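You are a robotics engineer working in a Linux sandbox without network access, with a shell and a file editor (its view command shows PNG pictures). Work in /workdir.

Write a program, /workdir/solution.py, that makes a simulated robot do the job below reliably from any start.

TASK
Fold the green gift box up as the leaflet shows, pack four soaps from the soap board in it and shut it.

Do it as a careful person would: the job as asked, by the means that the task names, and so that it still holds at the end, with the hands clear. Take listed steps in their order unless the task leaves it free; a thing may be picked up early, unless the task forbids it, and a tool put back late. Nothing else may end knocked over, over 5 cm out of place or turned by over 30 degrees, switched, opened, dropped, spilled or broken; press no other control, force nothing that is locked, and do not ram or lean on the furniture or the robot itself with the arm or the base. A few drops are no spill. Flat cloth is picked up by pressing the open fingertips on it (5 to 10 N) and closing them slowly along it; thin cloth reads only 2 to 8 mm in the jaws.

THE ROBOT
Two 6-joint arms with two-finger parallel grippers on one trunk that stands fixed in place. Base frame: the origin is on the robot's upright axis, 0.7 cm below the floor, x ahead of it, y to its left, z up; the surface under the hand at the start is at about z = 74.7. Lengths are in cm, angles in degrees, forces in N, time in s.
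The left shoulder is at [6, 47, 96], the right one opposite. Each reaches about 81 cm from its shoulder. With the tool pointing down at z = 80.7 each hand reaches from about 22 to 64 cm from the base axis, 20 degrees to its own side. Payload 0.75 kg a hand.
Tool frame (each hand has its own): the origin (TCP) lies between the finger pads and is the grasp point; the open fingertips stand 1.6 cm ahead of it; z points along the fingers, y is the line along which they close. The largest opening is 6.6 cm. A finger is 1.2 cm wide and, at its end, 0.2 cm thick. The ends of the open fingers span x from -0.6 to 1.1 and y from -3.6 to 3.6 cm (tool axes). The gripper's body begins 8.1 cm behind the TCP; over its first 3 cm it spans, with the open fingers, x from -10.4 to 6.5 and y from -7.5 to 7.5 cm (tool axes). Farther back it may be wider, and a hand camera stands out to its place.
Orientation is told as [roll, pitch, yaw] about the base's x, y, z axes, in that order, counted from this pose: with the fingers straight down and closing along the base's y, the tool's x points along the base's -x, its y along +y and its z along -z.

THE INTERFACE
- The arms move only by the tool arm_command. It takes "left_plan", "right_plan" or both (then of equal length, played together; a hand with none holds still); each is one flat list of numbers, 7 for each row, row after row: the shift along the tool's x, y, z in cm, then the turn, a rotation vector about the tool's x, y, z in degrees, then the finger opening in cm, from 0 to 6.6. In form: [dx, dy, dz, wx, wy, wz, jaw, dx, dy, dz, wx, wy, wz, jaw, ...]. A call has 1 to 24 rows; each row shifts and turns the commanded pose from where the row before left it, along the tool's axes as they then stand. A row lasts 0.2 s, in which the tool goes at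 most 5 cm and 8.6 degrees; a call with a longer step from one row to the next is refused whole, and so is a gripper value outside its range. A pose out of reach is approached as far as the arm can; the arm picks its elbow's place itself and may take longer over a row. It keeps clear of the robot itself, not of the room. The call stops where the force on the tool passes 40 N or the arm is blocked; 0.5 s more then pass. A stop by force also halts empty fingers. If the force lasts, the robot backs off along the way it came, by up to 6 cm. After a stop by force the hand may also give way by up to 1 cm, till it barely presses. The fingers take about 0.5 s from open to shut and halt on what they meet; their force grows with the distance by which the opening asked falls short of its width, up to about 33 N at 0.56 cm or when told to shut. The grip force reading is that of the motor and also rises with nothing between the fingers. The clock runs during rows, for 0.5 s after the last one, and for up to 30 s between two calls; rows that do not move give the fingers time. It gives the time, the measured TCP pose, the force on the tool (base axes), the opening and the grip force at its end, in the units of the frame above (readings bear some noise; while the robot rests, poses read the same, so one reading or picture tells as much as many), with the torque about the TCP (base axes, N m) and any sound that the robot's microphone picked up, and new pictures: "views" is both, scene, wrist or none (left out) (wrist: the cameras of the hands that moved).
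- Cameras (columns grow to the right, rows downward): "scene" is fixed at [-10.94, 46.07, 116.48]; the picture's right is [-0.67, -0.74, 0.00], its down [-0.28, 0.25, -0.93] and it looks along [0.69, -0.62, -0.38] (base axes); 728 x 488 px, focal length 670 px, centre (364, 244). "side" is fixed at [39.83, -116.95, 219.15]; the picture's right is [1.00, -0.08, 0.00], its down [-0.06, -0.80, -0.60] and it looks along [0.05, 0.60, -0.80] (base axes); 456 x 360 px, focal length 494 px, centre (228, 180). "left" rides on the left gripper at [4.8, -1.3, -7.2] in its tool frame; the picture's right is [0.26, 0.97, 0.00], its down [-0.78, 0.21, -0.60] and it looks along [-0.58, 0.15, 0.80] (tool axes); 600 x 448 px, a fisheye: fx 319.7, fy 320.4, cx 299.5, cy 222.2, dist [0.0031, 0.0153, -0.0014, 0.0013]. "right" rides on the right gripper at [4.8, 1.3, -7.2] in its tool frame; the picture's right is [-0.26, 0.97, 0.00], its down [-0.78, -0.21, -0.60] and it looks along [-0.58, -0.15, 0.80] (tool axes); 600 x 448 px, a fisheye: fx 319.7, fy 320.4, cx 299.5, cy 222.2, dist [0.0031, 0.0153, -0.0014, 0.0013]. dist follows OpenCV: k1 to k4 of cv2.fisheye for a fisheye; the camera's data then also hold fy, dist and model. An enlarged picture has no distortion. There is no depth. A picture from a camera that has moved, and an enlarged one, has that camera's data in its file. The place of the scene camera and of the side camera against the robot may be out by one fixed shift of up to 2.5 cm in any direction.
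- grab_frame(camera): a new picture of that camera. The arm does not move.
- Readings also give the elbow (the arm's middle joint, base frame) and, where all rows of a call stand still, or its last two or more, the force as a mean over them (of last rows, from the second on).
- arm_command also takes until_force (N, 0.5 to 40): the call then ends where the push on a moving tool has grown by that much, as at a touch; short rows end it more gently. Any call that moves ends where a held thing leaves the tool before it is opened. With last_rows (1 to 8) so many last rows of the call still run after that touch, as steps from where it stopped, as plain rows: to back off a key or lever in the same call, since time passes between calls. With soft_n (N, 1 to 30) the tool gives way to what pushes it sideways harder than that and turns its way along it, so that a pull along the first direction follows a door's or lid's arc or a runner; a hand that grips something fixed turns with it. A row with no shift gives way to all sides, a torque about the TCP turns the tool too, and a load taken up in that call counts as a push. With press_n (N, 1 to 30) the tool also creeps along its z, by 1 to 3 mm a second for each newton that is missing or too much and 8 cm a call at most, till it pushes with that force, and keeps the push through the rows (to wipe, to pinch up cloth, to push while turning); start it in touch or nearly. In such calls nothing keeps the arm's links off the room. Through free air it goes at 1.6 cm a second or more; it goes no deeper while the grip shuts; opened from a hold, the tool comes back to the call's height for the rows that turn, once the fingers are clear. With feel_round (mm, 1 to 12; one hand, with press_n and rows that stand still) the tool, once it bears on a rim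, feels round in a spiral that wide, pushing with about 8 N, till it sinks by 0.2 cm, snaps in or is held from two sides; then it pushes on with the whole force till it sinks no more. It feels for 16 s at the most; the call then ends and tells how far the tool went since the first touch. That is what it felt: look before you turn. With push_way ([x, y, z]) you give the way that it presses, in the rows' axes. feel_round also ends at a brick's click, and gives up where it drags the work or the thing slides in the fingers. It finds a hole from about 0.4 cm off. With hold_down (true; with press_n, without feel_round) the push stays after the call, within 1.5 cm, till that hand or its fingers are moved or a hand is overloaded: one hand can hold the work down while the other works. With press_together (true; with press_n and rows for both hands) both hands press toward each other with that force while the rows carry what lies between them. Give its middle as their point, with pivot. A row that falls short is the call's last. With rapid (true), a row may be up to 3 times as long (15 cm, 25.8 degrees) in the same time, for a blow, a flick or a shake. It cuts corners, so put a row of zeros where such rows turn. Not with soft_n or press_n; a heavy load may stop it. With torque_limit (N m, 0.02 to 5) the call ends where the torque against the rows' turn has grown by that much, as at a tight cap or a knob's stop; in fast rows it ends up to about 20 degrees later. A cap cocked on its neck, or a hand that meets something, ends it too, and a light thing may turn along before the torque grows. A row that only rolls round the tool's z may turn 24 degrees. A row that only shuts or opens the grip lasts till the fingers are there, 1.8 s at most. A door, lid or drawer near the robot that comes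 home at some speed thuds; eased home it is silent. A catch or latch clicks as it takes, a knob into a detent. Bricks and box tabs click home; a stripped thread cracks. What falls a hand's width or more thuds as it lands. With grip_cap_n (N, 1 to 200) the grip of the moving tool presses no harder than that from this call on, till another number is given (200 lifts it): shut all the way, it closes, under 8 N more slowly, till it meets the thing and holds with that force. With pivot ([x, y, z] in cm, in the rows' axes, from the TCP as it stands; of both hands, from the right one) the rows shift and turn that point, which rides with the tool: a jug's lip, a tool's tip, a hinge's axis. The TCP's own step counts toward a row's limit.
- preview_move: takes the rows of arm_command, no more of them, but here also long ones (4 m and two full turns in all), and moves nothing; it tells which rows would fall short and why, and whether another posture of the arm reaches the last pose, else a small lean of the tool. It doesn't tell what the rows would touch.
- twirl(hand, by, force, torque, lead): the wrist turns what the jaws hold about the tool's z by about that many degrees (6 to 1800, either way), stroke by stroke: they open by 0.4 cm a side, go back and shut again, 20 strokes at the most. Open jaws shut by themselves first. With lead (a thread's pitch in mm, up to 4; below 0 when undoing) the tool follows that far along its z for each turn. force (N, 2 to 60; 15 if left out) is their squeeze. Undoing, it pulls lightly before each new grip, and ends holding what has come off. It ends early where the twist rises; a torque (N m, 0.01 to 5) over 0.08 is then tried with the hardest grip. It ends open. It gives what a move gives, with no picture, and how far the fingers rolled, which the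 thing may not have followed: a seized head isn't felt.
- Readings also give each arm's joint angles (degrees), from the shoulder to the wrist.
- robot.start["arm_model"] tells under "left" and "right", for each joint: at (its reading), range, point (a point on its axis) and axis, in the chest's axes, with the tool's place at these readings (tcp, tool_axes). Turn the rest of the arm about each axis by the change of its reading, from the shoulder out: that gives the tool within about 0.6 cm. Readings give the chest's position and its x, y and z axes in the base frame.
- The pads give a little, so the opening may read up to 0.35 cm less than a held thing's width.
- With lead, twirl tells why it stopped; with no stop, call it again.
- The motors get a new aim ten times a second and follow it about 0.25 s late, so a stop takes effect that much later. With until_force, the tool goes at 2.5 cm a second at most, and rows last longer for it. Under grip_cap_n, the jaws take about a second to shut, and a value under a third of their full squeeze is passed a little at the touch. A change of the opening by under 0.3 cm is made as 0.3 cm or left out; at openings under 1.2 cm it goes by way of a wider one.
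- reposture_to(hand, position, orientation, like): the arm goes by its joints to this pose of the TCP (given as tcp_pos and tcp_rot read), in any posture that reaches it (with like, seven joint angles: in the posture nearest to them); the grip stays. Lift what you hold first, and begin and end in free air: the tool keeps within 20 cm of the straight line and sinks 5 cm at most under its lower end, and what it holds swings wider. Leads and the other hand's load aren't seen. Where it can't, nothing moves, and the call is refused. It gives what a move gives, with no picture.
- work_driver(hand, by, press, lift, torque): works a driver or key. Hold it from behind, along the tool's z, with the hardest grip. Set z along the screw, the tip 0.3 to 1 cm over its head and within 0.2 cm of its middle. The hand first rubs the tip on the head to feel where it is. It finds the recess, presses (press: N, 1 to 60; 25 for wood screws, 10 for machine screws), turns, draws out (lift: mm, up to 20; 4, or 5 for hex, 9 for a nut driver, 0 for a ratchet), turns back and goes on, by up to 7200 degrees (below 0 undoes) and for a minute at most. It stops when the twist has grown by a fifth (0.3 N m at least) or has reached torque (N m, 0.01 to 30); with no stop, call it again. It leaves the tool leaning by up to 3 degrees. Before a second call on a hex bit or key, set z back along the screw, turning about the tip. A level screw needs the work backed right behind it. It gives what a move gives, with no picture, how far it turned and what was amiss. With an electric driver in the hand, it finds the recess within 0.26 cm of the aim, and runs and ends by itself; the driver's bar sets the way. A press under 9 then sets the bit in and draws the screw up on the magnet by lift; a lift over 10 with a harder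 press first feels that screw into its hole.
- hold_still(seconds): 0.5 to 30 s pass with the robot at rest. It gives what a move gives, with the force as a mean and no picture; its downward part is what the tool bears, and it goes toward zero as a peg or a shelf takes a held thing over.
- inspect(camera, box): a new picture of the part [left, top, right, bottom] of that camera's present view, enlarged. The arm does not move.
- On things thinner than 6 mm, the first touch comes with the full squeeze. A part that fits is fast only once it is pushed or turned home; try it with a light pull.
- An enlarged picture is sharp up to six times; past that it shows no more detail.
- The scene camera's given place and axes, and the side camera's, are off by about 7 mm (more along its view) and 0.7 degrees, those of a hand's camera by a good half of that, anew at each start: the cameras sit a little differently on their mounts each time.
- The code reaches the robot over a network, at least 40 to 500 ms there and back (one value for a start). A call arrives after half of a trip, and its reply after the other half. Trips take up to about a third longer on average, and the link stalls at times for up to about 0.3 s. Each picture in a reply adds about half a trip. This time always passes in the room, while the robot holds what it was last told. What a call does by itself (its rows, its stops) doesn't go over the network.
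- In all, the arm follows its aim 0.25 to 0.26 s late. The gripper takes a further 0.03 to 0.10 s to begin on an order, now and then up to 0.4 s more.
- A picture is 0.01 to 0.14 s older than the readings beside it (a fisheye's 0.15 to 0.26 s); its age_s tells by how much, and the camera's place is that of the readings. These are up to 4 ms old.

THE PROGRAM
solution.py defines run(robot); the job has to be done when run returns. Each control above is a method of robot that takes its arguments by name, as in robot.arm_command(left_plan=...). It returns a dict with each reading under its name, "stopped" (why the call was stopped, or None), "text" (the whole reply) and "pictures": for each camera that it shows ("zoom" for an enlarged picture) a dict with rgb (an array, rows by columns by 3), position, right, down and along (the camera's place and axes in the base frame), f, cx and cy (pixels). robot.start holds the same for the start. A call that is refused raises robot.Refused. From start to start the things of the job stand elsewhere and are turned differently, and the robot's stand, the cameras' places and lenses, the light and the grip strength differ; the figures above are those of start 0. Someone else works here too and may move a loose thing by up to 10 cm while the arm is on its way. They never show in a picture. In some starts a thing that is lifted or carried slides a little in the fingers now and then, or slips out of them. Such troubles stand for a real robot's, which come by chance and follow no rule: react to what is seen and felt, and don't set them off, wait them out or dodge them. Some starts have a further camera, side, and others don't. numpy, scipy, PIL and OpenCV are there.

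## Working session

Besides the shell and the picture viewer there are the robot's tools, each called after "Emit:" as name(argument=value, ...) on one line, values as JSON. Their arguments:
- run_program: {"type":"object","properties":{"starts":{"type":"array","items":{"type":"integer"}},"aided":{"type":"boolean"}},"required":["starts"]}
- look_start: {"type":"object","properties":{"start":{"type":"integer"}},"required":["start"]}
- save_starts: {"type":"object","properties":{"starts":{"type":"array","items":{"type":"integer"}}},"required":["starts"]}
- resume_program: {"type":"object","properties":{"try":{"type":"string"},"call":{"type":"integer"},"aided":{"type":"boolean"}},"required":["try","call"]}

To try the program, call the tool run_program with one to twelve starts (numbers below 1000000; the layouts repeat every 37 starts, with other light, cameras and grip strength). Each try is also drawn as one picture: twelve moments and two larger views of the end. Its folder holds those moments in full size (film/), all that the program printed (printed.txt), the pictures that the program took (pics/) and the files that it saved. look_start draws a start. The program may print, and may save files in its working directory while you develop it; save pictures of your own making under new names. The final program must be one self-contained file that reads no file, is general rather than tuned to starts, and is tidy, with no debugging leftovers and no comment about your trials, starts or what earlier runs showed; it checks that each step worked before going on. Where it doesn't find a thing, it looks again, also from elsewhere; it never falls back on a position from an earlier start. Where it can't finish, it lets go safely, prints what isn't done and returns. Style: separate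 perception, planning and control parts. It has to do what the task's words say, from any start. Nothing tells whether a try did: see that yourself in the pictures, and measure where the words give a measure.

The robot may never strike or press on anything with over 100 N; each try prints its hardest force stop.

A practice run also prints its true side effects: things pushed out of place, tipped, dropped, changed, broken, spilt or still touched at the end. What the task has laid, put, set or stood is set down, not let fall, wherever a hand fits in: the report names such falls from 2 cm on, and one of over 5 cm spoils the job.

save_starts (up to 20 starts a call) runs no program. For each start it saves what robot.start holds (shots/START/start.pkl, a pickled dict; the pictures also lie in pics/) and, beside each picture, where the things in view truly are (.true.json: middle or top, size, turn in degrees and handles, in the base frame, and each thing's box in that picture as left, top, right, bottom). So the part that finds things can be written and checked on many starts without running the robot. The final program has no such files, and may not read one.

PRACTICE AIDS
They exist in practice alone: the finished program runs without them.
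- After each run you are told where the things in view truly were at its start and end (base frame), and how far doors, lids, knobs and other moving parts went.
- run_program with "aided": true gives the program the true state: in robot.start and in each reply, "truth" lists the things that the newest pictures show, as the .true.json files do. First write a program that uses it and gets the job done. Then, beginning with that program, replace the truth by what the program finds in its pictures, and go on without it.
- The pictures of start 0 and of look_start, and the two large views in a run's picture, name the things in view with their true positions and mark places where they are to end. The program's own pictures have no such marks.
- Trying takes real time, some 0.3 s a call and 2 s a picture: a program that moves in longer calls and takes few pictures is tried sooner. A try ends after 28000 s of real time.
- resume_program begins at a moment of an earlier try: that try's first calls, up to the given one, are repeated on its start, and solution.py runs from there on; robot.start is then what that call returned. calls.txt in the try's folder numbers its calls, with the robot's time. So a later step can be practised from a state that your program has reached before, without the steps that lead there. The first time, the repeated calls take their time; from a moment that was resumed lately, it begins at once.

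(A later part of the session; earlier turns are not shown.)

```bash
cd /workdir && cat src/45_strokes.py src/48_plans.py
```

```text
# ======================================================================================
# Planning: strokes (each gives the phases of one hand's motion, in the box's frame)
# ======================================================================================

CARRY = 7.5


def ahead(v, z, u=0.0):
    return np.array([u, v, z])


def pin(box, point, force, lean, heading, spin):
    """Hold the card down with the shut fingers."""
    R = leaning([cosd(heading), sind(heading), 0], lean) @ turn(EZ * (heading + spin)) @ DOWN
    on = touch(R, np.add(point, EZ * 0.25))
    return [Phase([raised(on, 9), raised(on, 1.5)], touching=False),
            Phase([on, touch(R, np.add(point, EZ * 0.25), force=-EZ * force)]),
            Phase([on, withdrawn(raised(on, 1), 10)])]


def lift(box, name, top, flip, lean, along=0.0):
    """Bend a panel up with one hand: one fingertip pins the card inside the crease, the other raises the edge.

    Card springs back, so it takes three strokes: two that pinch the edge and one that
    pushes the face, and this one goes on to the angle top and stays there for a while.
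    The hand turns upright before it leaves, which frees a fingertip that has dug in.
    """
    panel, angle = PANELS[name], box.folds[name]
    width = ((panel.corners - panel.pivot[:2]) @ panel.outward[:2]).max()
    span = width * cosd(angle)
    roomy = max(WIDE - 0.8 - span, (WIDE - span) / 2)
    inset = min(roomy + 0.5 * (angle > 55), 0.45 if name == "inner" else width - 0.6)
    start, force, cap = (-2.4, 20, 13) if angle < 5 else (-1, 16 if angle < 25 else 12, 9)
    level = turn(panel.outward * lean) @ upright(flip * panel.outward)
    grip_height = width * sind(angle - start) - inset * sind(start)

    def slope(tilt):
        return np.degrees(np.arcsin(min(1, (grip_height + inset * sind(tilt)) / width)))

    def gap(tilt):
        return min(WIDE, width * cosd(slope(tilt)) + inset * cosd(tilt))

    def way(tilt, jaw=WIDE, height=0.0, push=0.0, squeeze=0.0, inside=inset):
        point = panel.pivot + panel.axis * along - panel.outward * inside + EZ * (0.1 + height + 0.6 * abs(sind(lean)))
        return touch(turn(panel.axis * tilt) @ level, point, -flip, min(WIDE, jaw), -EZ * push, squeeze)

    end = max([8] + [tilt for tilt in range(45) if tilt + slope(tilt) <= top])
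    if angle > 40:
        start = 1
    entry, tilts = min(inset, roomy - 0.5 * (angle > 25)), np.linspace(start, end, 8)
    phases = [Phase([way(start, height=8, inside=entry), way(start, height=max(1.2, grip_height - 1.5), inside=entry),
                     way(start, height=0.9)], touching=False),
              Phase([way(start), way(start, push=force)])]
    if angle > 40:
        phases += [Phase([way(t, gap(t) + 0.2, push=force) for t in tilts], grip=8)]
    else:
        phases += [Phase([way(start, gap(start), push=force, squeeze=s) for s in (0, 0.8)], grip=cap),
                   Phase([way(t, gap(t), push=force, squeeze=1) for t in tilts[1:]])]
    if top > 135 and slope(end) > 48:
        left = 180 - min(top, 132 + np.degrees(np.arcsin(0.7 * inset / width)))
        jaw = (inset * sind(left) - CARD / 2) / sind(end + left)
        phases += [Phase([way(end, jaw + more, push=8) for more in (0.8, 0, 0)], 0.3, 20, pause=7)]
    else:
        phases += [Phase([way(end, gap(end) + 0.4, push=5)], 0.2)]
    return phases + [Phase([way(end, phases[-1].ways[-1].jaw, push=1), way(end, push=1)], 0.25),
                     Phase([way(t, push=3) for t in np.linspace(end, 8, 5)], 1),
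                     Phase([way(8, height=1), way(5, height=8)], touching=False)]


def swing_ear(box, name, flip, lean):
    """Take an ear by its faces from above, bend it far in, wait, and bring it back square."""
    _, s, t = name
    start, side = box.folds[name], box.folds["side", s]

    def way(angle, jaw=0.0):
        def ear_pose(ahead_by):
            return box.folded({name: angle, ("side", s): max(side, min(88, side + ahead_by + (angle - start) / 3))}).poses[name]
        grasp = np.c_[np.cross(flip * EZ, -s * EX), flip * EZ, -s * EX]
        R = ear_pose(14)[:3, :3] @ turn(EZ * lean * s * t) @ grasp
        return touch(R, apply(ear_pose(0), [s * 12.6, t * 11.3, 0]), 0, jaw)

    loose = way(91, 2.5)
    return [Phase([withdrawn(way(start, 4), 8), way(start, 4)], touching=False),
            Phase([way(start)], grip=15),
            Phase([way(a) for a in np.linspace(start, 152, 20)], pause=7),
            Phase([way(a) for a in np.linspace(152, 91, 9)]),
            Phase([loose]),
            Phase([withdrawn(loose, 8)], touching=False)]


def roll_front(box, u, flip, ease):
    """Raise the front wall by its bent inner wall, then turn the inner wall over with the upper finger."""
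    def way(v, z, jaw=0.0, force=(0, 0, 0), lean=42):
        return touch(leaning(EY, lean) @ upright(flip * EY), ahead(v, z, u), -flip, jaw, force)

    def over(angle):
        v, z = 8.75 - 3.7 * sind(angle), 6.1 + 3.7 * cosd(angle)
        return way(v, z, (8.4 + 0.11 * z - v) / (cosd(42) + 0.11 * sind(42)), -EZ * min(10, (angle - 60) / 3))

    edge = FRONT_Y + WALL + 6.3 * cosd(box.folds["inner"]) + 1
    arc = zip(np.linspace(7.4, 8.2, 12), np.linspace(8, 108, 12), np.clip(np.arange(12) - 4, 0, 4.6))
    rising = [way(FRONT_Y + r * cosd(e), r * sind(e), jaw, 4 * ahead(-sind(e), cosd(e)), 42 - ease * max(0, 1 - e / 50))
              for r, e, jaw in arc]
    approach = [way(edge + 1, 8, lean=42 - ease), way(edge, 1, lean=42 - ease)]
    if box.folds["front"] > 30:
        approach, rising = [moved(shift(0, 8, height), over(60)) for height in (5, -2)], [moved(shift(0, 4, -1), over(60))]
    end = Way(*over(115)[:2])
    clear = moved(shift(0, 0.4, 3.5), end._replace(jaw=end.jaw + 0.6))
    return [Phase(approach, touching=False),
            Phase(rising, 1),
            Phase([over(a) for a in (60, 70, 80, 90, 100, 110, 120, 120)], 0.25),
            Phase([end, clear, withdrawn(clear, 5)], 1)]


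def squeeze_front(box, u, flip, lean):
    """Straddle the half-turned inner wall and the front wall, and bring them together."""
    R = leaning(EX * u, lean) @ upright(flip * EY)

    def way(angle, force=None, more=0.0):
        v = np.interp(angle, [120, 180], [8.3, 7.3]) - 3.8 * sind(angle)
        outer = np.interp(angle, [120, 160], [8.8, 8.4])
        push = 5 + 14 * sind(angle) if force is None else force
        return touch(R, ahead(v, 6 + 3.8 * cosd(angle), u), -flip, outer - v + more, -EZ * push)

    near, loose = way(110, 0, 1.2), way(180, 0)._replace(jaw=5)
    return [Phase([raised(near, 7), raised(near, 1.5)], touching=False),
            Phase([near, way(115, 6, 0.3), way(125, 12), way(125, 12)], 0.4, 40),
            Phase([way(a) for a in (132, 140, 148, 156, 164, 172, 180, 180)], 0.3),
            Phase([way(180, 0), loose, loose, raised(loose, 9)])]


def press_ridge(box, u, flip, lean, force):
    """Press on the ridge of the front wall with the back of a finger."""
    R = leaning(EY, lean) @ upright(flip * EY)
    tip = ahead(7.6, 6.2, u) - 1.3 * ahead(sind(lean + 27), cosd(lean + 27))
    on = touch(R, tip)
    return [Phase([withdrawn(raised(on, 4), 4), raised(on, 1.5)], touching=False),
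            Phase([on, touch(R, tip, force=-EZ * force)]),
            Phase([on, raised(on, 1.5), withdrawn(raised(on, 2), 7)])]


def raise_back(box, s, flip, lean):
    """Lift the lid by one of its wings, which starts the back wall's crease."""
    def way(angle, jaw=0.0, force=0.0):
        R = leaning(EY, 0.6 * angle - 15 - lean) @ leaning(-s * EX, 14) @ upright(flip * EX)
        point = apply(box.folded({"back": angle}).poses["lid"], [s * (WING_X - 0.4), -22.3, 2.4])
        return touch(R, point, 0, jaw, force * ahead(sind(angle - 20), cosd(angle - 20)))

    start, loose = box.folds["back"], way(32, 4.5)
    return [Phase([withdrawn(way(start, 5), 7), way(start, 5)], touching=False),
            Phase([way(start)], grip=7),
            Phase([way(a, force=4) for a in np.linspace(start, 56, 10)], 1.5, pause=3),
            Phase([way(a) for a in np.linspace(56, 32, 4)]),
            Phase([loose]),
            Phase([withdrawn(loose, 8)], touching=False)]


def behind_lid(box, back, lid, radius, distance):
    return apply(box.folded({"back": back, "lid": lid}).poses["lid"], [0, -FRONT_Y - WALL - radius, -distance])


def push_lid(box, states, spin):
    """Push the lid from behind through these angles of back wall and lid; the last ones let it come back."""
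    def way(back, lid, distance=0.35):
        R = leaning(-EY, np.interp(back + lid, [90, 170], [45, 20])) @ turn(EZ * spin) @ DOWN
        return touch(R, behind_lid(box, back, lid, 13, distance))

    now = box.folds["back"], box.folds["lid"]
    peak = int(np.argmax(np.sum(states, 1)))
    before = moved(shift(y=-6 if sum(now) < 30 else -4), way(*now, 2.35))
    after = moved(shift(y=-3), way(*states[-1], 2.35))
    return [Phase([raised(before, 9), before], touching=False),
            Phase([way(*now)] + [way(*state) for state in states[:peak + 1] if sum(state) > sum(now)], 1.2, pause=4),
            Phase([way(*state) for state in states[peak + 1:]] + [after], 1.5)]


def cup_lid(box, flip):
    """Hold the lid half shut with one finger while the other backs the back wall, then follow it down."""
    def way(back, lid, distance=0.2, force=8.0):
        tip = behind_lid(box, back, lid, 4.5, distance)
        _, v, z = tip - ahead(-8.35, 4.2)
        lean = 45 if lid < 50 else min(45, atand(z, v))
        push = force * (back > 80) * ahead(sind(back + lid), cosd(back + lid))
        return touch(leaning(-EY, lean) @ upright(flip * EY), tip, flip, 5.4 if lid < 57 else v / cosd(lean), push)

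    back, lid = min(box.folds["back"], 70), min(box.folds["lid"], 45)
    before, end = way(back, lid, 2.2), way(90, 86, force=0)
    return [Phase([moved(shift(0, -4, 4), before), before], touching=False),
            Phase([way(back, lid), way(70, lid + 4), way(89, lid + 6), way(89, 50), way(89, 58), way(89, 58)], 0.8),
            Phase([way(89, a) for a in (62, 67, 73, 73)], 0.5),
            Phase([way(89, 80), way(90, 86, force=5), way(90, 86, force=5)], 0.5),
            Phase([end, moved(shift(0, -3, 9), end)])]


def tuck_flap(box, flip, lean):
    """Bend the flap of the half-shut lid in and lead it behind the inner wall."""
    R = leaning(EY, 45 + lean) @ upright(flip * EX)

    def way(v, z):
        return touch(R, ahead(v, z), 0, 3)

    def on_flap(lid, flap, distance=0.4, force=7.0):
        pose_of_flap = box.folded({"back": 89, "lid": lid, "flap": flap}).poses["flap"]
        return touch(R, apply(pose_of_flap, [0, FLAP_Y - 2.8, -distance]), 0, 3, force * ahead(-1, -0.3))

    lid, flap = np.clip(box.folds["lid"], 56, 66), min(box.folds["flap"], 100)
    return [Phase([way(15, 14), on_flap(lid, flap, 4, 0), on_flap(lid, flap, 1.8, 0)], touching=False),
            Phase([on_flap(lid, flap, force=0)] + [on_flap(lid, a) for a in (*np.linspace(flap, 104, 6)[1:], 104)], 0.4),
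            Phase([on_flap(a, 104) for a in (68, 72, 76, 76)], 0.4),
            Phase([way(9, 7.2), way(14, 12)], 1)]


def grasp(soap, flip, lean):
    """Take a soap across its middle. Played backwards, this sets it down."""
    R = turn(EY * lean) @ upright(flip * EY)
    held, wide = (touch(R, EZ * (0.6 + 0.6 * abs(sind(lean))), 0, jaw) for jaw in (0, soap.size[1] + 1.6))
    return [Phase([raised(wide, CARRY), raised(wide, 2.5)], touching=False),
            Phase([wide], 1),
            Phase([held], grip=12),
            Phase([raised(held, CARRY)], 1.5)]


def set_down(box, slot, flip, lean):
    frame = box.frame @ shift(*slot, CARD / 2)
    return placed_phases(frame, grasp(Soap(frame, SOAP), flip, lean))


def dragging(hold, motions):
    """Waypoints that take a hold along these motions, pulling against the friction that its own push makes."""
    ways = [moved(motion, hold) for motion in motions]
    if not hold.wrench.any():
        return [raised(way, 0.25) for way in ways] + ways[-1:]
    pull = np.r_[unit(ways[-1].pose[:3, 3] - hold.pose[:3, 3]) * -0.35 * hold.wrench[2], 0, 0, 0]
    return [way._replace(wrench=way.wrench + pull) for way in ways + ways[-1:]] + ways[-1:] * 2


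def drag_wall(box, name, along, flip, lean):
    """Take a standing wall by its faces."""
    panel, T = PANELS[name], box.poses[name]
    R = T[:3, :3] @ turn(EZ * lean) @ turn(panel.axis * -90) @ upright(flip * panel.outward)
    held = touch(R, apply(T, panel.pivot + panel.axis * along + panel.outward * 3.3))
    loose = held._replace(jaw=4)
    return [Phase([withdrawn(loose, 8), loose], touching=False),
            Phase([held], grip=12),
            Phase([loose]),
            Phase([withdrawn(loose, 8)], touching=False)]


# ======================================================================================
# Planning: the ways in which each step can be done
# ======================================================================================

ROLLED = {"front": 90, "top": 20, "inner": 95}
SPRUNG = {"front": 52, "top": 32, "inner": 72}
LOCKED = {"front": 90, "top": 90, "inner": 90, **{c: 89 for s in (1, -1) for c in (("side", s), ("ear", s, 1))}}
HALF_SHUT = {"back": 89, "lid": 61}
SHUT = dict.fromkeys(CREASES, 90)
SLOTS = [(u, v) for v in (-3.3, 2.5) for u in (4.1, -4.1)]


def pinning(hand, box, points, force, later=(), leans=(15, 32, 50)):
    headings = [OUTWARD[hand] * heading for heading in (100, 70, 130, 40, 160)]
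    return Part(hand, pin, box, later, point=[(*point, 0)[:3] for point in points], force=force, lean=list(leans),
                heading=headings, spin=[180, 90, 270, 0])


def drag_plans(box):
    """Ways to slide the box, each with the most that it can turn it."""
    walls = [name for name in (("side", 1), ("side", -1), "front") if box.folds[name] > 70]
    if walls:
        for hand in HANDS:
            yield Plan(Part(hand, drag_wall, box, name=walls, along=[0, -3, 3], flip=FLIPS, lean=[0, -20, 20, -40, 40]),
                       supported=False), 180
    yield Plan(pinning("right", box, [(0, -3), (4, 0), (-4, -4)], 8), supported=False), 3
    if box.folds["inner"] < 5:
        yield Plan(pinning("left", box, [(0, 17)], 8), pinning("right", box, [(0, -3), (0, -20)], 8), supported=False), 180


def bend_plans(box, name, top):
    along = [0, -3, 3] if name[0] == "side" else [0]
    return [Plan(Part(hand, lift, box, name=name, top=top, flip=FLIPS, lean=[0, -12, 12, -25, 25], along=along))
            for hand in HANDS]


def ear_plans(box, name):
    later = [{name: 80}, {name: 150}]
    return [Plan(pinning(other_hand(hand), box, points, 12, later),
                 Part(hand, swing_ear, box, name=name, flip=FLIPS, lean=[0, -15, 15, -30, 30]))
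            for hand, points in (("right", [(-5 * name[1], 17), (-5 * name[1], 11)]), ("left", [(-4 * name[1], -20)]))]


def front_plans(box):
    rolled, locked = box.folded(ROLLED), box.folded(LOCKED)
    return [Plan(pinning("right", box, [(2 * s, -4)], 22, leans=(5, 15, 28)),
                 Part("left", roll_front, box, None, u=-6.5 * s, flip=FLIPS, ease=[0, 15, 30]),
                 Part("right", squeeze_front, rolled, u=6.5 * s, flip=FLIPS, lean=[0, 12, 24]),
                 Part("left", press_ridge, locked, u=-6 * s, flip=FLIPS, lean=[50, 58], force=22))
            for s in (1, -1)]


def raise_plans(box):
    return [Plan(pinning("left", box, [(-4, 0), (4, 0)], 20, [{"back": 56}], (10, 20, 30)),
                 Part("right", raise_back, box, s=[1, -1], flip=FLIPS, lean=[0, -12, 12, 24]))]


def back_plans(box):
    states = ((25, 2), (40, 4), (55, 6), (70, 8), (89, 10), (70, 6), (48, 2))
    return [Plan(pinning("left", box, [(-4, 0), (4, 0)], 20, [{"back": 89, "lid": 10}], (20, 30, 40)),
                 Part("right", push_lid, box, None, states=states, spin=[0, 90, 180, 270]))]


def packing_plans(box):
    return [Plan(*[Part("right", set_down, box, None, slot=slot, flip=FLIPS, lean=[0, -12, 12]) for slot in SLOTS])]


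def sort_soaps(soaps, box, served):
    """The slots that are still to be filled, and the soaps for them, the nearest first.

    Only a soap in a slot that has been served counts as packed.
    """
    def fills(soap, slot):
        corners = apply(inverse(box.frame), soap.corners())
        inside = (np.abs(corners[:, :2] - [0, -0.6]) < [8.7, 7.4]).all()
        return inside and (np.abs(corners[:, :2] - slot) < SOAP[:2] / 2 + 1.2).all()

    loose = [soap for soap in soaps if not any(fills(soap, slot) for slot in served)]
    return ([slot for slot in SLOTS if slot not in served or not any(fills(soap, slot) for soap in soaps)],
            sorted(loose, key=lambda soap: separation(soap.frame, box.frame)[0]))


def lid_plans(box):
    states = (60, 4), (75, 8), (89, 12), (89, 28), (89, 44), (89, 58), (89, 40), (70, 30), (50, 25)
    later = [{"back": 89, "lid": lid} for lid in (30, 45, 62)]
    return [Plan(Part("left", press_ridge, box, later, u=[0, -4, 4], flip=FLIPS, lean=[50, 58], force=16),
                 Part("right", push_lid, box, None, states=states, spin=[0, 90, 180, 270]),
                 Part("right", cup_lid, box.folded({"back": 45, "lid": 24}), None, flip=FLIPS),
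                 Part("left", tuck_flap, box.folded(HALF_SHUT), None, flip=FLIPS, lean=[0, 10, -10]),
                 pinning("left", box.folded(SHUT), [(0, 5.5, WALL)], 2, leans=(30, 45)))]
```

```bash
cd /workdir && cat src/50_arm.py src/60_driver.py src/65_cell.py
```

```text
# ======================================================================================
# Control: the arms
# ======================================================================================

MOST_ROWS = 24


class Arm:
    """Turns true tool poses into rows, allowing for encoder offsets, sag and friction.

    A joint trails its command by a fixed play against its last motion. A Kalman filter
    learns that play, the sag and the error of the assumed commanded pose from free moves.
    """

    PLAY = np.array([0.2, 1.15, 0.3, 0.13, 0.32, 0.25])
    SAG = np.array([0.0, 0.55, 0.3, 0.0, 0.0, 0.0])
    STIFFNESS = np.array([2.5, 7.0, 4.5, 1.2, 2.0, 0.6])
    NOISE = np.array([0.07, 0.17, 0.17, 0.12, 0.17, 0.2])

    def __init__(self, start, hand):
        self.hand = hand
        self.kin = Kinematics(start, hand)
        self.offset = np.zeros(6)
        self.read(start)
        self.aim = self.joints.copy()
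        self.jaw = float(np.clip(self.gap, 0, WIDE))
        self.heading, self.wrench = np.zeros(6), np.zeros(6)
        self.commanded = self.kin.forward(self.joints - self.SAG)
        self.anchor = self.commanded[:3, 3].copy()
        self.trail = deque(maxlen=MOST_ROWS)
        self.state = np.r_[np.zeros(6), self.PLAY, self.SAG]
        self.spread = np.diag(np.r_[[0.2] * 6, self.PLAY * 0.25, 0.05, 0.3, 0.2, 0.1, 0.1, 0.1] ** 2)

    def read(self, reply):
        name = self.hand + "_"
        R = Rotation.from_euler("xyz", reply[name + "tcp_rot"], degrees=True).as_matrix() @ DOWN
        self.reading = pose(R, reply[name + "tcp_pos"])
        q = np.array(reply[name + "joint angles"])[Kinematics.JOINTS] * self.kin.sign
        J = self.kin.jacobian(q)[:3]
        miss = self.reading[:3, 3] - self.kin.forward(q)[:3, 3]
        self.joints = q + J.T @ np.linalg.solve(J @ J.T + 0.01 * np.eye(3), miss)
        self.gap = reply[name + "finger_gap"]
        self.force = np.array(reply[name + "wrist_force"])

    @property
    def pose(self):
        """Where the tool truly is."""
        return self.kin.forward(self.joints + self.offset)

    @property
    def way(self):
        """The waypoint that the tool was last sent to."""
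        return Way(self.kin.forward(self.aim + self.offset), self.jaw, self.wrench)

    def _lag_model(self, q):
        arm = self.kin.forward(q)[:3, 3] - self.anchor
        carry = np.eye(6)
        carry[:3, 3:] = np.radians(np.cross(np.eye(3), arm)).T
        J = self.kin.jacobian(q)
        to_joints = np.linalg.solve(J.T @ J + 1e-3 * np.eye(6), J.T)
        return np.c_[to_joints @ carry, -np.diag(self.heading), np.eye(6)]

    def row(self, way):
        """The row that truly brings the tool to a waypoint, pushing with its wrench (N, N cm)."""
        q, wrench = self.kin.solve(way.pose) - self.offset, way.wrench
        J = self.kin.jacobian(q)
        strain = (np.degrees(wrench[:3] @ J[:3]) + wrench[3:] @ J[3:]) / 100 / self.STIFFNESS
        self.heading = np.clip(self.heading + (q - self.aim) / 0.12, -1, 1)
        self.heading = np.clip(self.heading + 2 * strain / (0.25 + 0.25 * self.PLAY), -1, 1)
        self.aim, self.jaw, self.wrench = q, float(np.clip(way.jaw, 0, WIDE)), wrench
        step = inverse(self.commanded) @ self.kin.forward(q + strain - self._lag_model(q) @ self.state)
        move, spin = step[:3, 3], turn_vector(step[:3, :3])
        move = move * min(1, 4.95 / (length(move) + 1e-9))
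        spin = spin * min(1, 8.55 / (length(spin) + 1e-9))
        self.commanded = self.commanded @ pose(turn(spin), move)
        self.trail.append((self.commanded, self.aim, self.heading, self.jaw, self.wrench))
        return [float(x) for x in (*move, *spin, self.jaw)]

    def learn(self):
        """Update the lag model after a move that ended in free air."""
        H = self._lag_model(self.aim)
        noise = self.NOISE + self.PLAY * (1 - np.abs(self.heading))
        self.spread += np.diag(np.r_[[0] * 12, self.NOISE * 0.15] ** 2)
        expected = H @ self.spread @ H.T + np.diag(noise ** 2)
        gain, most = self.spread @ H.T @ np.linalg.inv(expected), 3.5 * np.sqrt(np.diag(expected))
        self.state += gain @ np.clip(self.joints - self.aim, -most, most)
        self.spread -= gain @ H @ self.spread

    def fall_short(self, dropped):
        """Note that a row fell a little short and that so many after it were dropped."""
        self.commanded, self.aim, self.heading, self.jaw, self.wrench = self.trail[-1 - dropped]
        self.spread[:6, :6] += np.eye(6)

    def resynchronise(self):
        """After a stop the commanded pose is known only roughly: start from the readings."""
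        self.aim = self.joints.copy()
        self.heading, self.wrench = np.zeros(6), np.zeros(6)
        self.state[:6] = 0
        self.commanded = self.kin.forward(self.joints - self.state[12:])
        self.anchor = self.commanded[:3, 3].copy()
        self.spread[:6, :] = self.spread[:, :6] = 0
        self.spread[:6, :6] = 4 * np.eye(6)


class Upset(Exception):
    """A motion or a look did not go as planned."""


class Driver:
    """Sends waypoints to the robot and keeps its readings."""

    def __init__(self, robot):
        self.robot = robot
        self.arms = {hand: Arm(robot.start, hand) for hand in HANDS}
        self.cameras = {name: Camera(picture, self.arms.get(name)) for name, picture in robot.start["pictures"].items()}
        self.clicks, self.carrying = 0, False

    def _note(self, reply):
        for arm in self.arms.values():
            arm.read(reply)
        self.clicks += sum(line.count("click") for line in reply["text"].splitlines() if line.startswith("heard"))
        return reply

    def view(self, name):
        view = View(self.cameras[name], self.robot.grab_frame(camera=name)["pictures"][name])
        view.blot(PLATFORM, 2.5)
        for hand, arm in self.arms.items():
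            if hand == name:
                for corners in finger_corners(arm.gap):
                    view.blot_finger(apply(arm.pose, corners))
            else:
                view.blot(arm.kin.skeleton(arm.joints), 6)
                view.blot(hand_skin(Way(arm.pose, arm.gap)), 0.8)
        return view

    def wait(self, seconds):
        self._note(self.robot.hold_still(seconds=seconds))

    def _send(self, rows, grip):
        """Send rows to one hand or both, and tell how many of them were played.

        A stop slackens both arms. Card that gives way in the fingers causes one, too; then the work goes on.
        """
        order = {hand + "_plan": [x for row in rows[hand] for x in row] for hand in rows}
        holds = {hand: [arm.way] * 2 for hand, arm in self.arms.items() if hand not in rows and arm.wrench.any()}
        reply = self._note(self.robot.arm_command(**order, **({"grip_cap_n": grip} if grip else {})))
        text, count = reply["text"], max(map(len, rows.values()))
        last = re.search(r"stopped in row (\d+)|row (\d+): the arm would meet", text)
        played = min(count, int(last[1] or last[2])) if last else count
        for hand, arm in self.arms.items():
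            if reply["stopped"]:
                arm.resynchronise()
            elif "out of reach" in text and hand in rows:
                arm.fall_short(count - played)
        shortfall = max(map(float, re.findall(r"short by ([\d.]+) cm", text)), default=0)
        if shortfall > 1.5 or reply["stopped"] and "left the tool" not in text:
            raise Upset("the arm was stopped")
        if reply["stopped"] and self.carrying:
            raise Upset("the soap has slipped out")
        if reply["stopped"] and holds:
            self.follow(holds)
        return played

    def set_jaw(self, hand, jaw, grip=None):
        """Move the fingers alone, and wait until they are there."""
        self.arms[hand].jaw = float(jaw)
        self._send({hand: [[0, 0, 0, 0, 0, 0, float(jaw)]]}, grip)

    def follow(self, paths, step=2.5, grip=None):
        """Take one hand or both through equally many waypoints."""
        samples, last = [], [self.arms[hand].way for hand in paths]
        for ways in zip(*paths.values()):
            count = int(max(max(np.divide(separation(a.pose, b.pose), [step, 8])) for a, b in zip(last, ways))) + 1
            samples += [[between(a, b, k / count) for a, b in zip(last, ways)] for k in range(1, count + 1)]
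            last = ways
        while samples:
            rows = {hand: [self.arms[hand].row(ways[k]) for ways in samples[:MOST_ROWS]] for k, hand in enumerate(paths)}
            samples = samples[max(1, self._send(rows, grip)):]

    def move(self, hand, ways, step=2.5, grip=None, touching=True):
        self.follow({hand: ways if touching else ways + ways[-1:] * 2}, step, grip)
        if not touching:
            self.arms[hand].learn()

    def play(self, hand, phases):
        for phase in phases:
            if len(phase.ways) == 1 and max(separation(self.arms[hand].way.pose, phase.ways[0].pose)) < 0.01:
                self.set_jaw(hand, phase.ways[0].jaw, phase.grip)
            else:
                self.move(hand, phase.ways, phase.step, phase.grip, phase.touching)
            if phase.pause:
                self.wait(phase.pause)

    def bear_down(self, hand, force):
        """Raise a hand's push until it reads this force, unless it sinks in."""
        arm = self.arms[hand]
        for _ in range(4):
            way, missing = arm.way, force - arm.force[2]
            if missing < 2 or not 0 < -way.wrench[2] < 55 or arm.pose[2, 3] < way.pose[2, 3] - 1.3:
                break
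            self.move(hand, [way._replace(wrench=way.wrench * (1 - min(missing + 2, 12) / way.wrench[2]))] * 2)

    def back_off(self, hand):
        """Stop pushing, loosen the fingers and leave along the tool's axis."""
        arm, self.carrying = self.arms[hand], False
        for _ in range(3):
            loose = Way(shift(z=0.5 + 2 * abs(arm.pose[2, 1])) @ arm.pose, min(WIDE, arm.gap + 4) if arm.gap > 0.1 else 1.5)
            with suppress(Upset):
                self.move(hand, [Way(arm.pose, min(WIDE, arm.gap)), loose, loose], 0.2)
                self.move(hand, [withdrawn(raised(loose, 2), 7)], 1.5, touching=False)
                return


# ======================================================================================
# Control: looking, getting about and bringing the box within reach
# ======================================================================================

class GiveUp(Exception):
    """The job cannot be finished."""


class Moved(Upset):
    """The box has been found elsewhere than the plan had it."""


OVERHEAD = 106
OVERVIEWS = [(32, 40, 30), (32, 30, 0), (30, 28, -70), (34, 12, -20), (28, 12, 80)]


def overhead(hand, x=30, y=46, yaw=0):
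    s = OUTWARD[hand]
    return Way(pose(turn(EZ * s * yaw) @ DOWN, (x, s * y, OVERHEAD)), WIDE)


class Cell:
    """The robot, with what it knows of the table and the box."""

    def __init__(self, robot):
        self.driver = Driver(robot)
        self.arms = self.driver.arms
        self.fixed = [name for name in self.driver.cameras if name not in HANDS]
        self.box = self.room = self.planner = None
        self.unsure, self.fast = {}, ()
        self.engaged = []

    def view_from(self, hand, ways):
        self.driver.move(hand, ways, 4, touching=False)
        return self.driver.view(hand)

    def overview(self):
        """Views of the whole table, from both hands high above it and from the fixed cameras."""
        views = []
        for hand in HANDS:
            views += [self.view_from(hand, [overhead(hand, *place)]) for place in OVERVIEWS]
            self.driver.move(hand, [overhead(hand)], 4, touching=False)
        return views + [self.driver.view(name) for name in self.fixed]

    def views_of(self, targets, *wishes):
        """Views of some points from all round, by both hands."""
        views = []
        for hand in HANDS:
            for T in self.planner.vantages(hand, self.driver.cameras[hand].mount, targets, *wishes):
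                views.append(self.view_from(hand, self.route(hand, Way(T, WIDE))))
            self.park(hand)
        return views

    def chart(self, views):
        table, (top, heights) = self.box.frame[2, 3] - CARD / 2, map_table(views, self.box)
        for soap in find_soaps(views, Room(table, top, heights), self.box):
            heights = with_soap(heights, soap)
        self.room = Room(table, top, heights)
        self.planner = Planner(self.room, {hand: arm.kin for hand, arm in self.arms.items()})

    def survey(self):
        """Find the blank, calibrate cameras and arms on it and map the table."""
        for hand in sorted(HANDS, key=lambda hand: -abs(self.arms[hand].pose[1, 3])):
            x, y, _ = self.arms[hand].pose[:3, 3]
            self.driver.move(hand, [overhead(hand, min(x, 34), y * OUTWARD[hand]), overhead(hand)], 4, touching=False)
        views = self.views = self.overview()
        self.box = find_blank(views, (45, 0, 74.5), 45)
        if self.box is None:
            raise Upset("no blank in sight")
        self.chart(views)
        views += self.views_of(apply(self.box.frame, list(product((-8, 0, 8), (-24, -12, 0, 12), (0,)))), (15, 33), 9, 10)
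        views += [self.driver.view(name) for name in self.fixed]
        blank = find_blank(views, self.box.frame[:3, 3], 12)
        if blank is None or sum(disagrees(view, blank) for view in views) > 1:
            raise Upset("the blank has been moved")
        self.box = blank
        self.chart(views)
        for camera in self.driver.cameras.values():
            camera.settle()

    def route(self, hand, goal):
        other = self.arms[other_hand(hand)]
        things = np.vstack([self.box.surface(1.5), hand_skin(other.way), thickened(other.kin.skeleton(other.joints), 5)])
        return self.planner.route(hand, self.arms[hand].way, goal, things)

    def travel(self, hand, goal):
        self.driver.move(hand, self.route(hand, goal), 4, touching=False)

    def park(self, hand):
        if hand not in self.engaged and separation(self.arms[hand].pose, overhead(hand).pose)[0] > 3:
            self.travel(hand, overhead(hand))

    def expect(self, crease, likely, low, high):
        """Note the angles at which a crease may be found at the next look."""
        self.box = self.box.folded({crease: likely})
        self.unsure[crease] = low, high

    def look(self, *hands, more=()):
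        """Find the box again, by the fixed cameras and those of these hands."""
        box = track_box([*more, *map(self.driver.view, (*self.fixed, *hands))], self.box, self.unsure, self.fast)
        if box is None:
            raise Upset("the box is not as expected")
        self.box, self.unsure = box, {}

    def look_around(self):
        self.look(more=self.views_of(self.box.surface(6), (24, 36), 20, 3))

    def look_for_soaps(self):
        self.let_go()
        views = self.overview() + self.views_of(apply(self.box.frame, [EZ]), (22, 30), 16, 2, 0.93)
        self.look(more=views[-2:])
        return find_soaps(views, self.room, self.box)

    def see_soap(self, hand, soap):
        """A soap as a hand's camera finds it from close above."""
        soap, evidence = fit_soap(soap_votes_beside([self.driver.view(hand)], self.box), soap)
        if evidence <= 0:
            raise Upset("a soap is not where it should be")
        return soap

    def let_go(self):
        while self.engaged:
            self.driver.back_off(self.engaged.pop())
        for hand in sorted(HANDS, key=lambda hand: -self.arms[hand].pose[2, 3]):
            with suppress(Upset):
                self.park(hand)

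    def recover(self):
        """Let go of everything and find the box anew."""
        for attempt in range(4):
            self.let_go()
            if attempt:
                self.unsure = {**{c: (max(0, a - 45), a + 30) for c, a in self.box.folds.items() if a > 4}, **self.unsure}
            with suppress(Upset):
                return self.look_around()
        raise GiveUp("the box cannot be made out")

    def phases(self, move):
        return placed_phases(self.box.frame, move.stroke(self.box.placed(np.eye(4)), **move.choice))

    def begin(self, move):
        """Bring a hand to a stroke's start, look again from there and give the stroke's phases."""
        self.park(other_hand(move.hand))
        start, before = self.phases(move)[0].ways[0], self.box.frame
        self.travel(move.hand, start)
        self.look(move.hand)
        if np.dot(separation(before, self.box.frame), [1, 0.25]) > 2.5:
            raise Moved
        self.engaged.append(move.hand)
        return self.phases(move)

    def finish(self, hand, phases):
        """Play the last phases of a stroke."""
        self.driver.play(hand, phases)
        self.engaged.remove(hand)

    def prepare(self, plans):
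        """The moves of the best of the plans; the box is first slid to where one of them fits."""
        for attempt in range(7):
            value, moves = self.planner.choose(plans, self.box.frame)
            if value > 1 - attempt / 7:
                return moves
            best, path = self.planner.station(plans, self.box)
            if best < value + 0.3 or len(path) < 2 or not self.slide(path):
                break
        value, moves = self.planner.choose(plans, self.box.frame)
        if value <= 0:
            raise GiveUp("the hands have no room")
        return moves

    def slide(self, path):
        """Slide the box along the start of a path, if the hands can."""
        moves, frames = self.planner.leg(self.box, path, drag_plans(self.box))
        if not moves:
            return False
        endings = {}
        for move in moves:
            phases = self.begin(move)
            self.driver.play(move.hand, phases[:2])
            endings[move.hand] = phases[2:]
        motions = [frame @ inverse(frames[0]) for frame in frames]
        self.driver.follow({hand: dragging(self.arms[hand].way, motions) for hand in endings}, 0.8)
        self.box = self.box.placed(motions[-1] @ self.box.frame)
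        for hand, phases in endings.items():
            self.finish(hand, placed_phases(motions[-1], phases))
        self.look(*endings)
        return True
```

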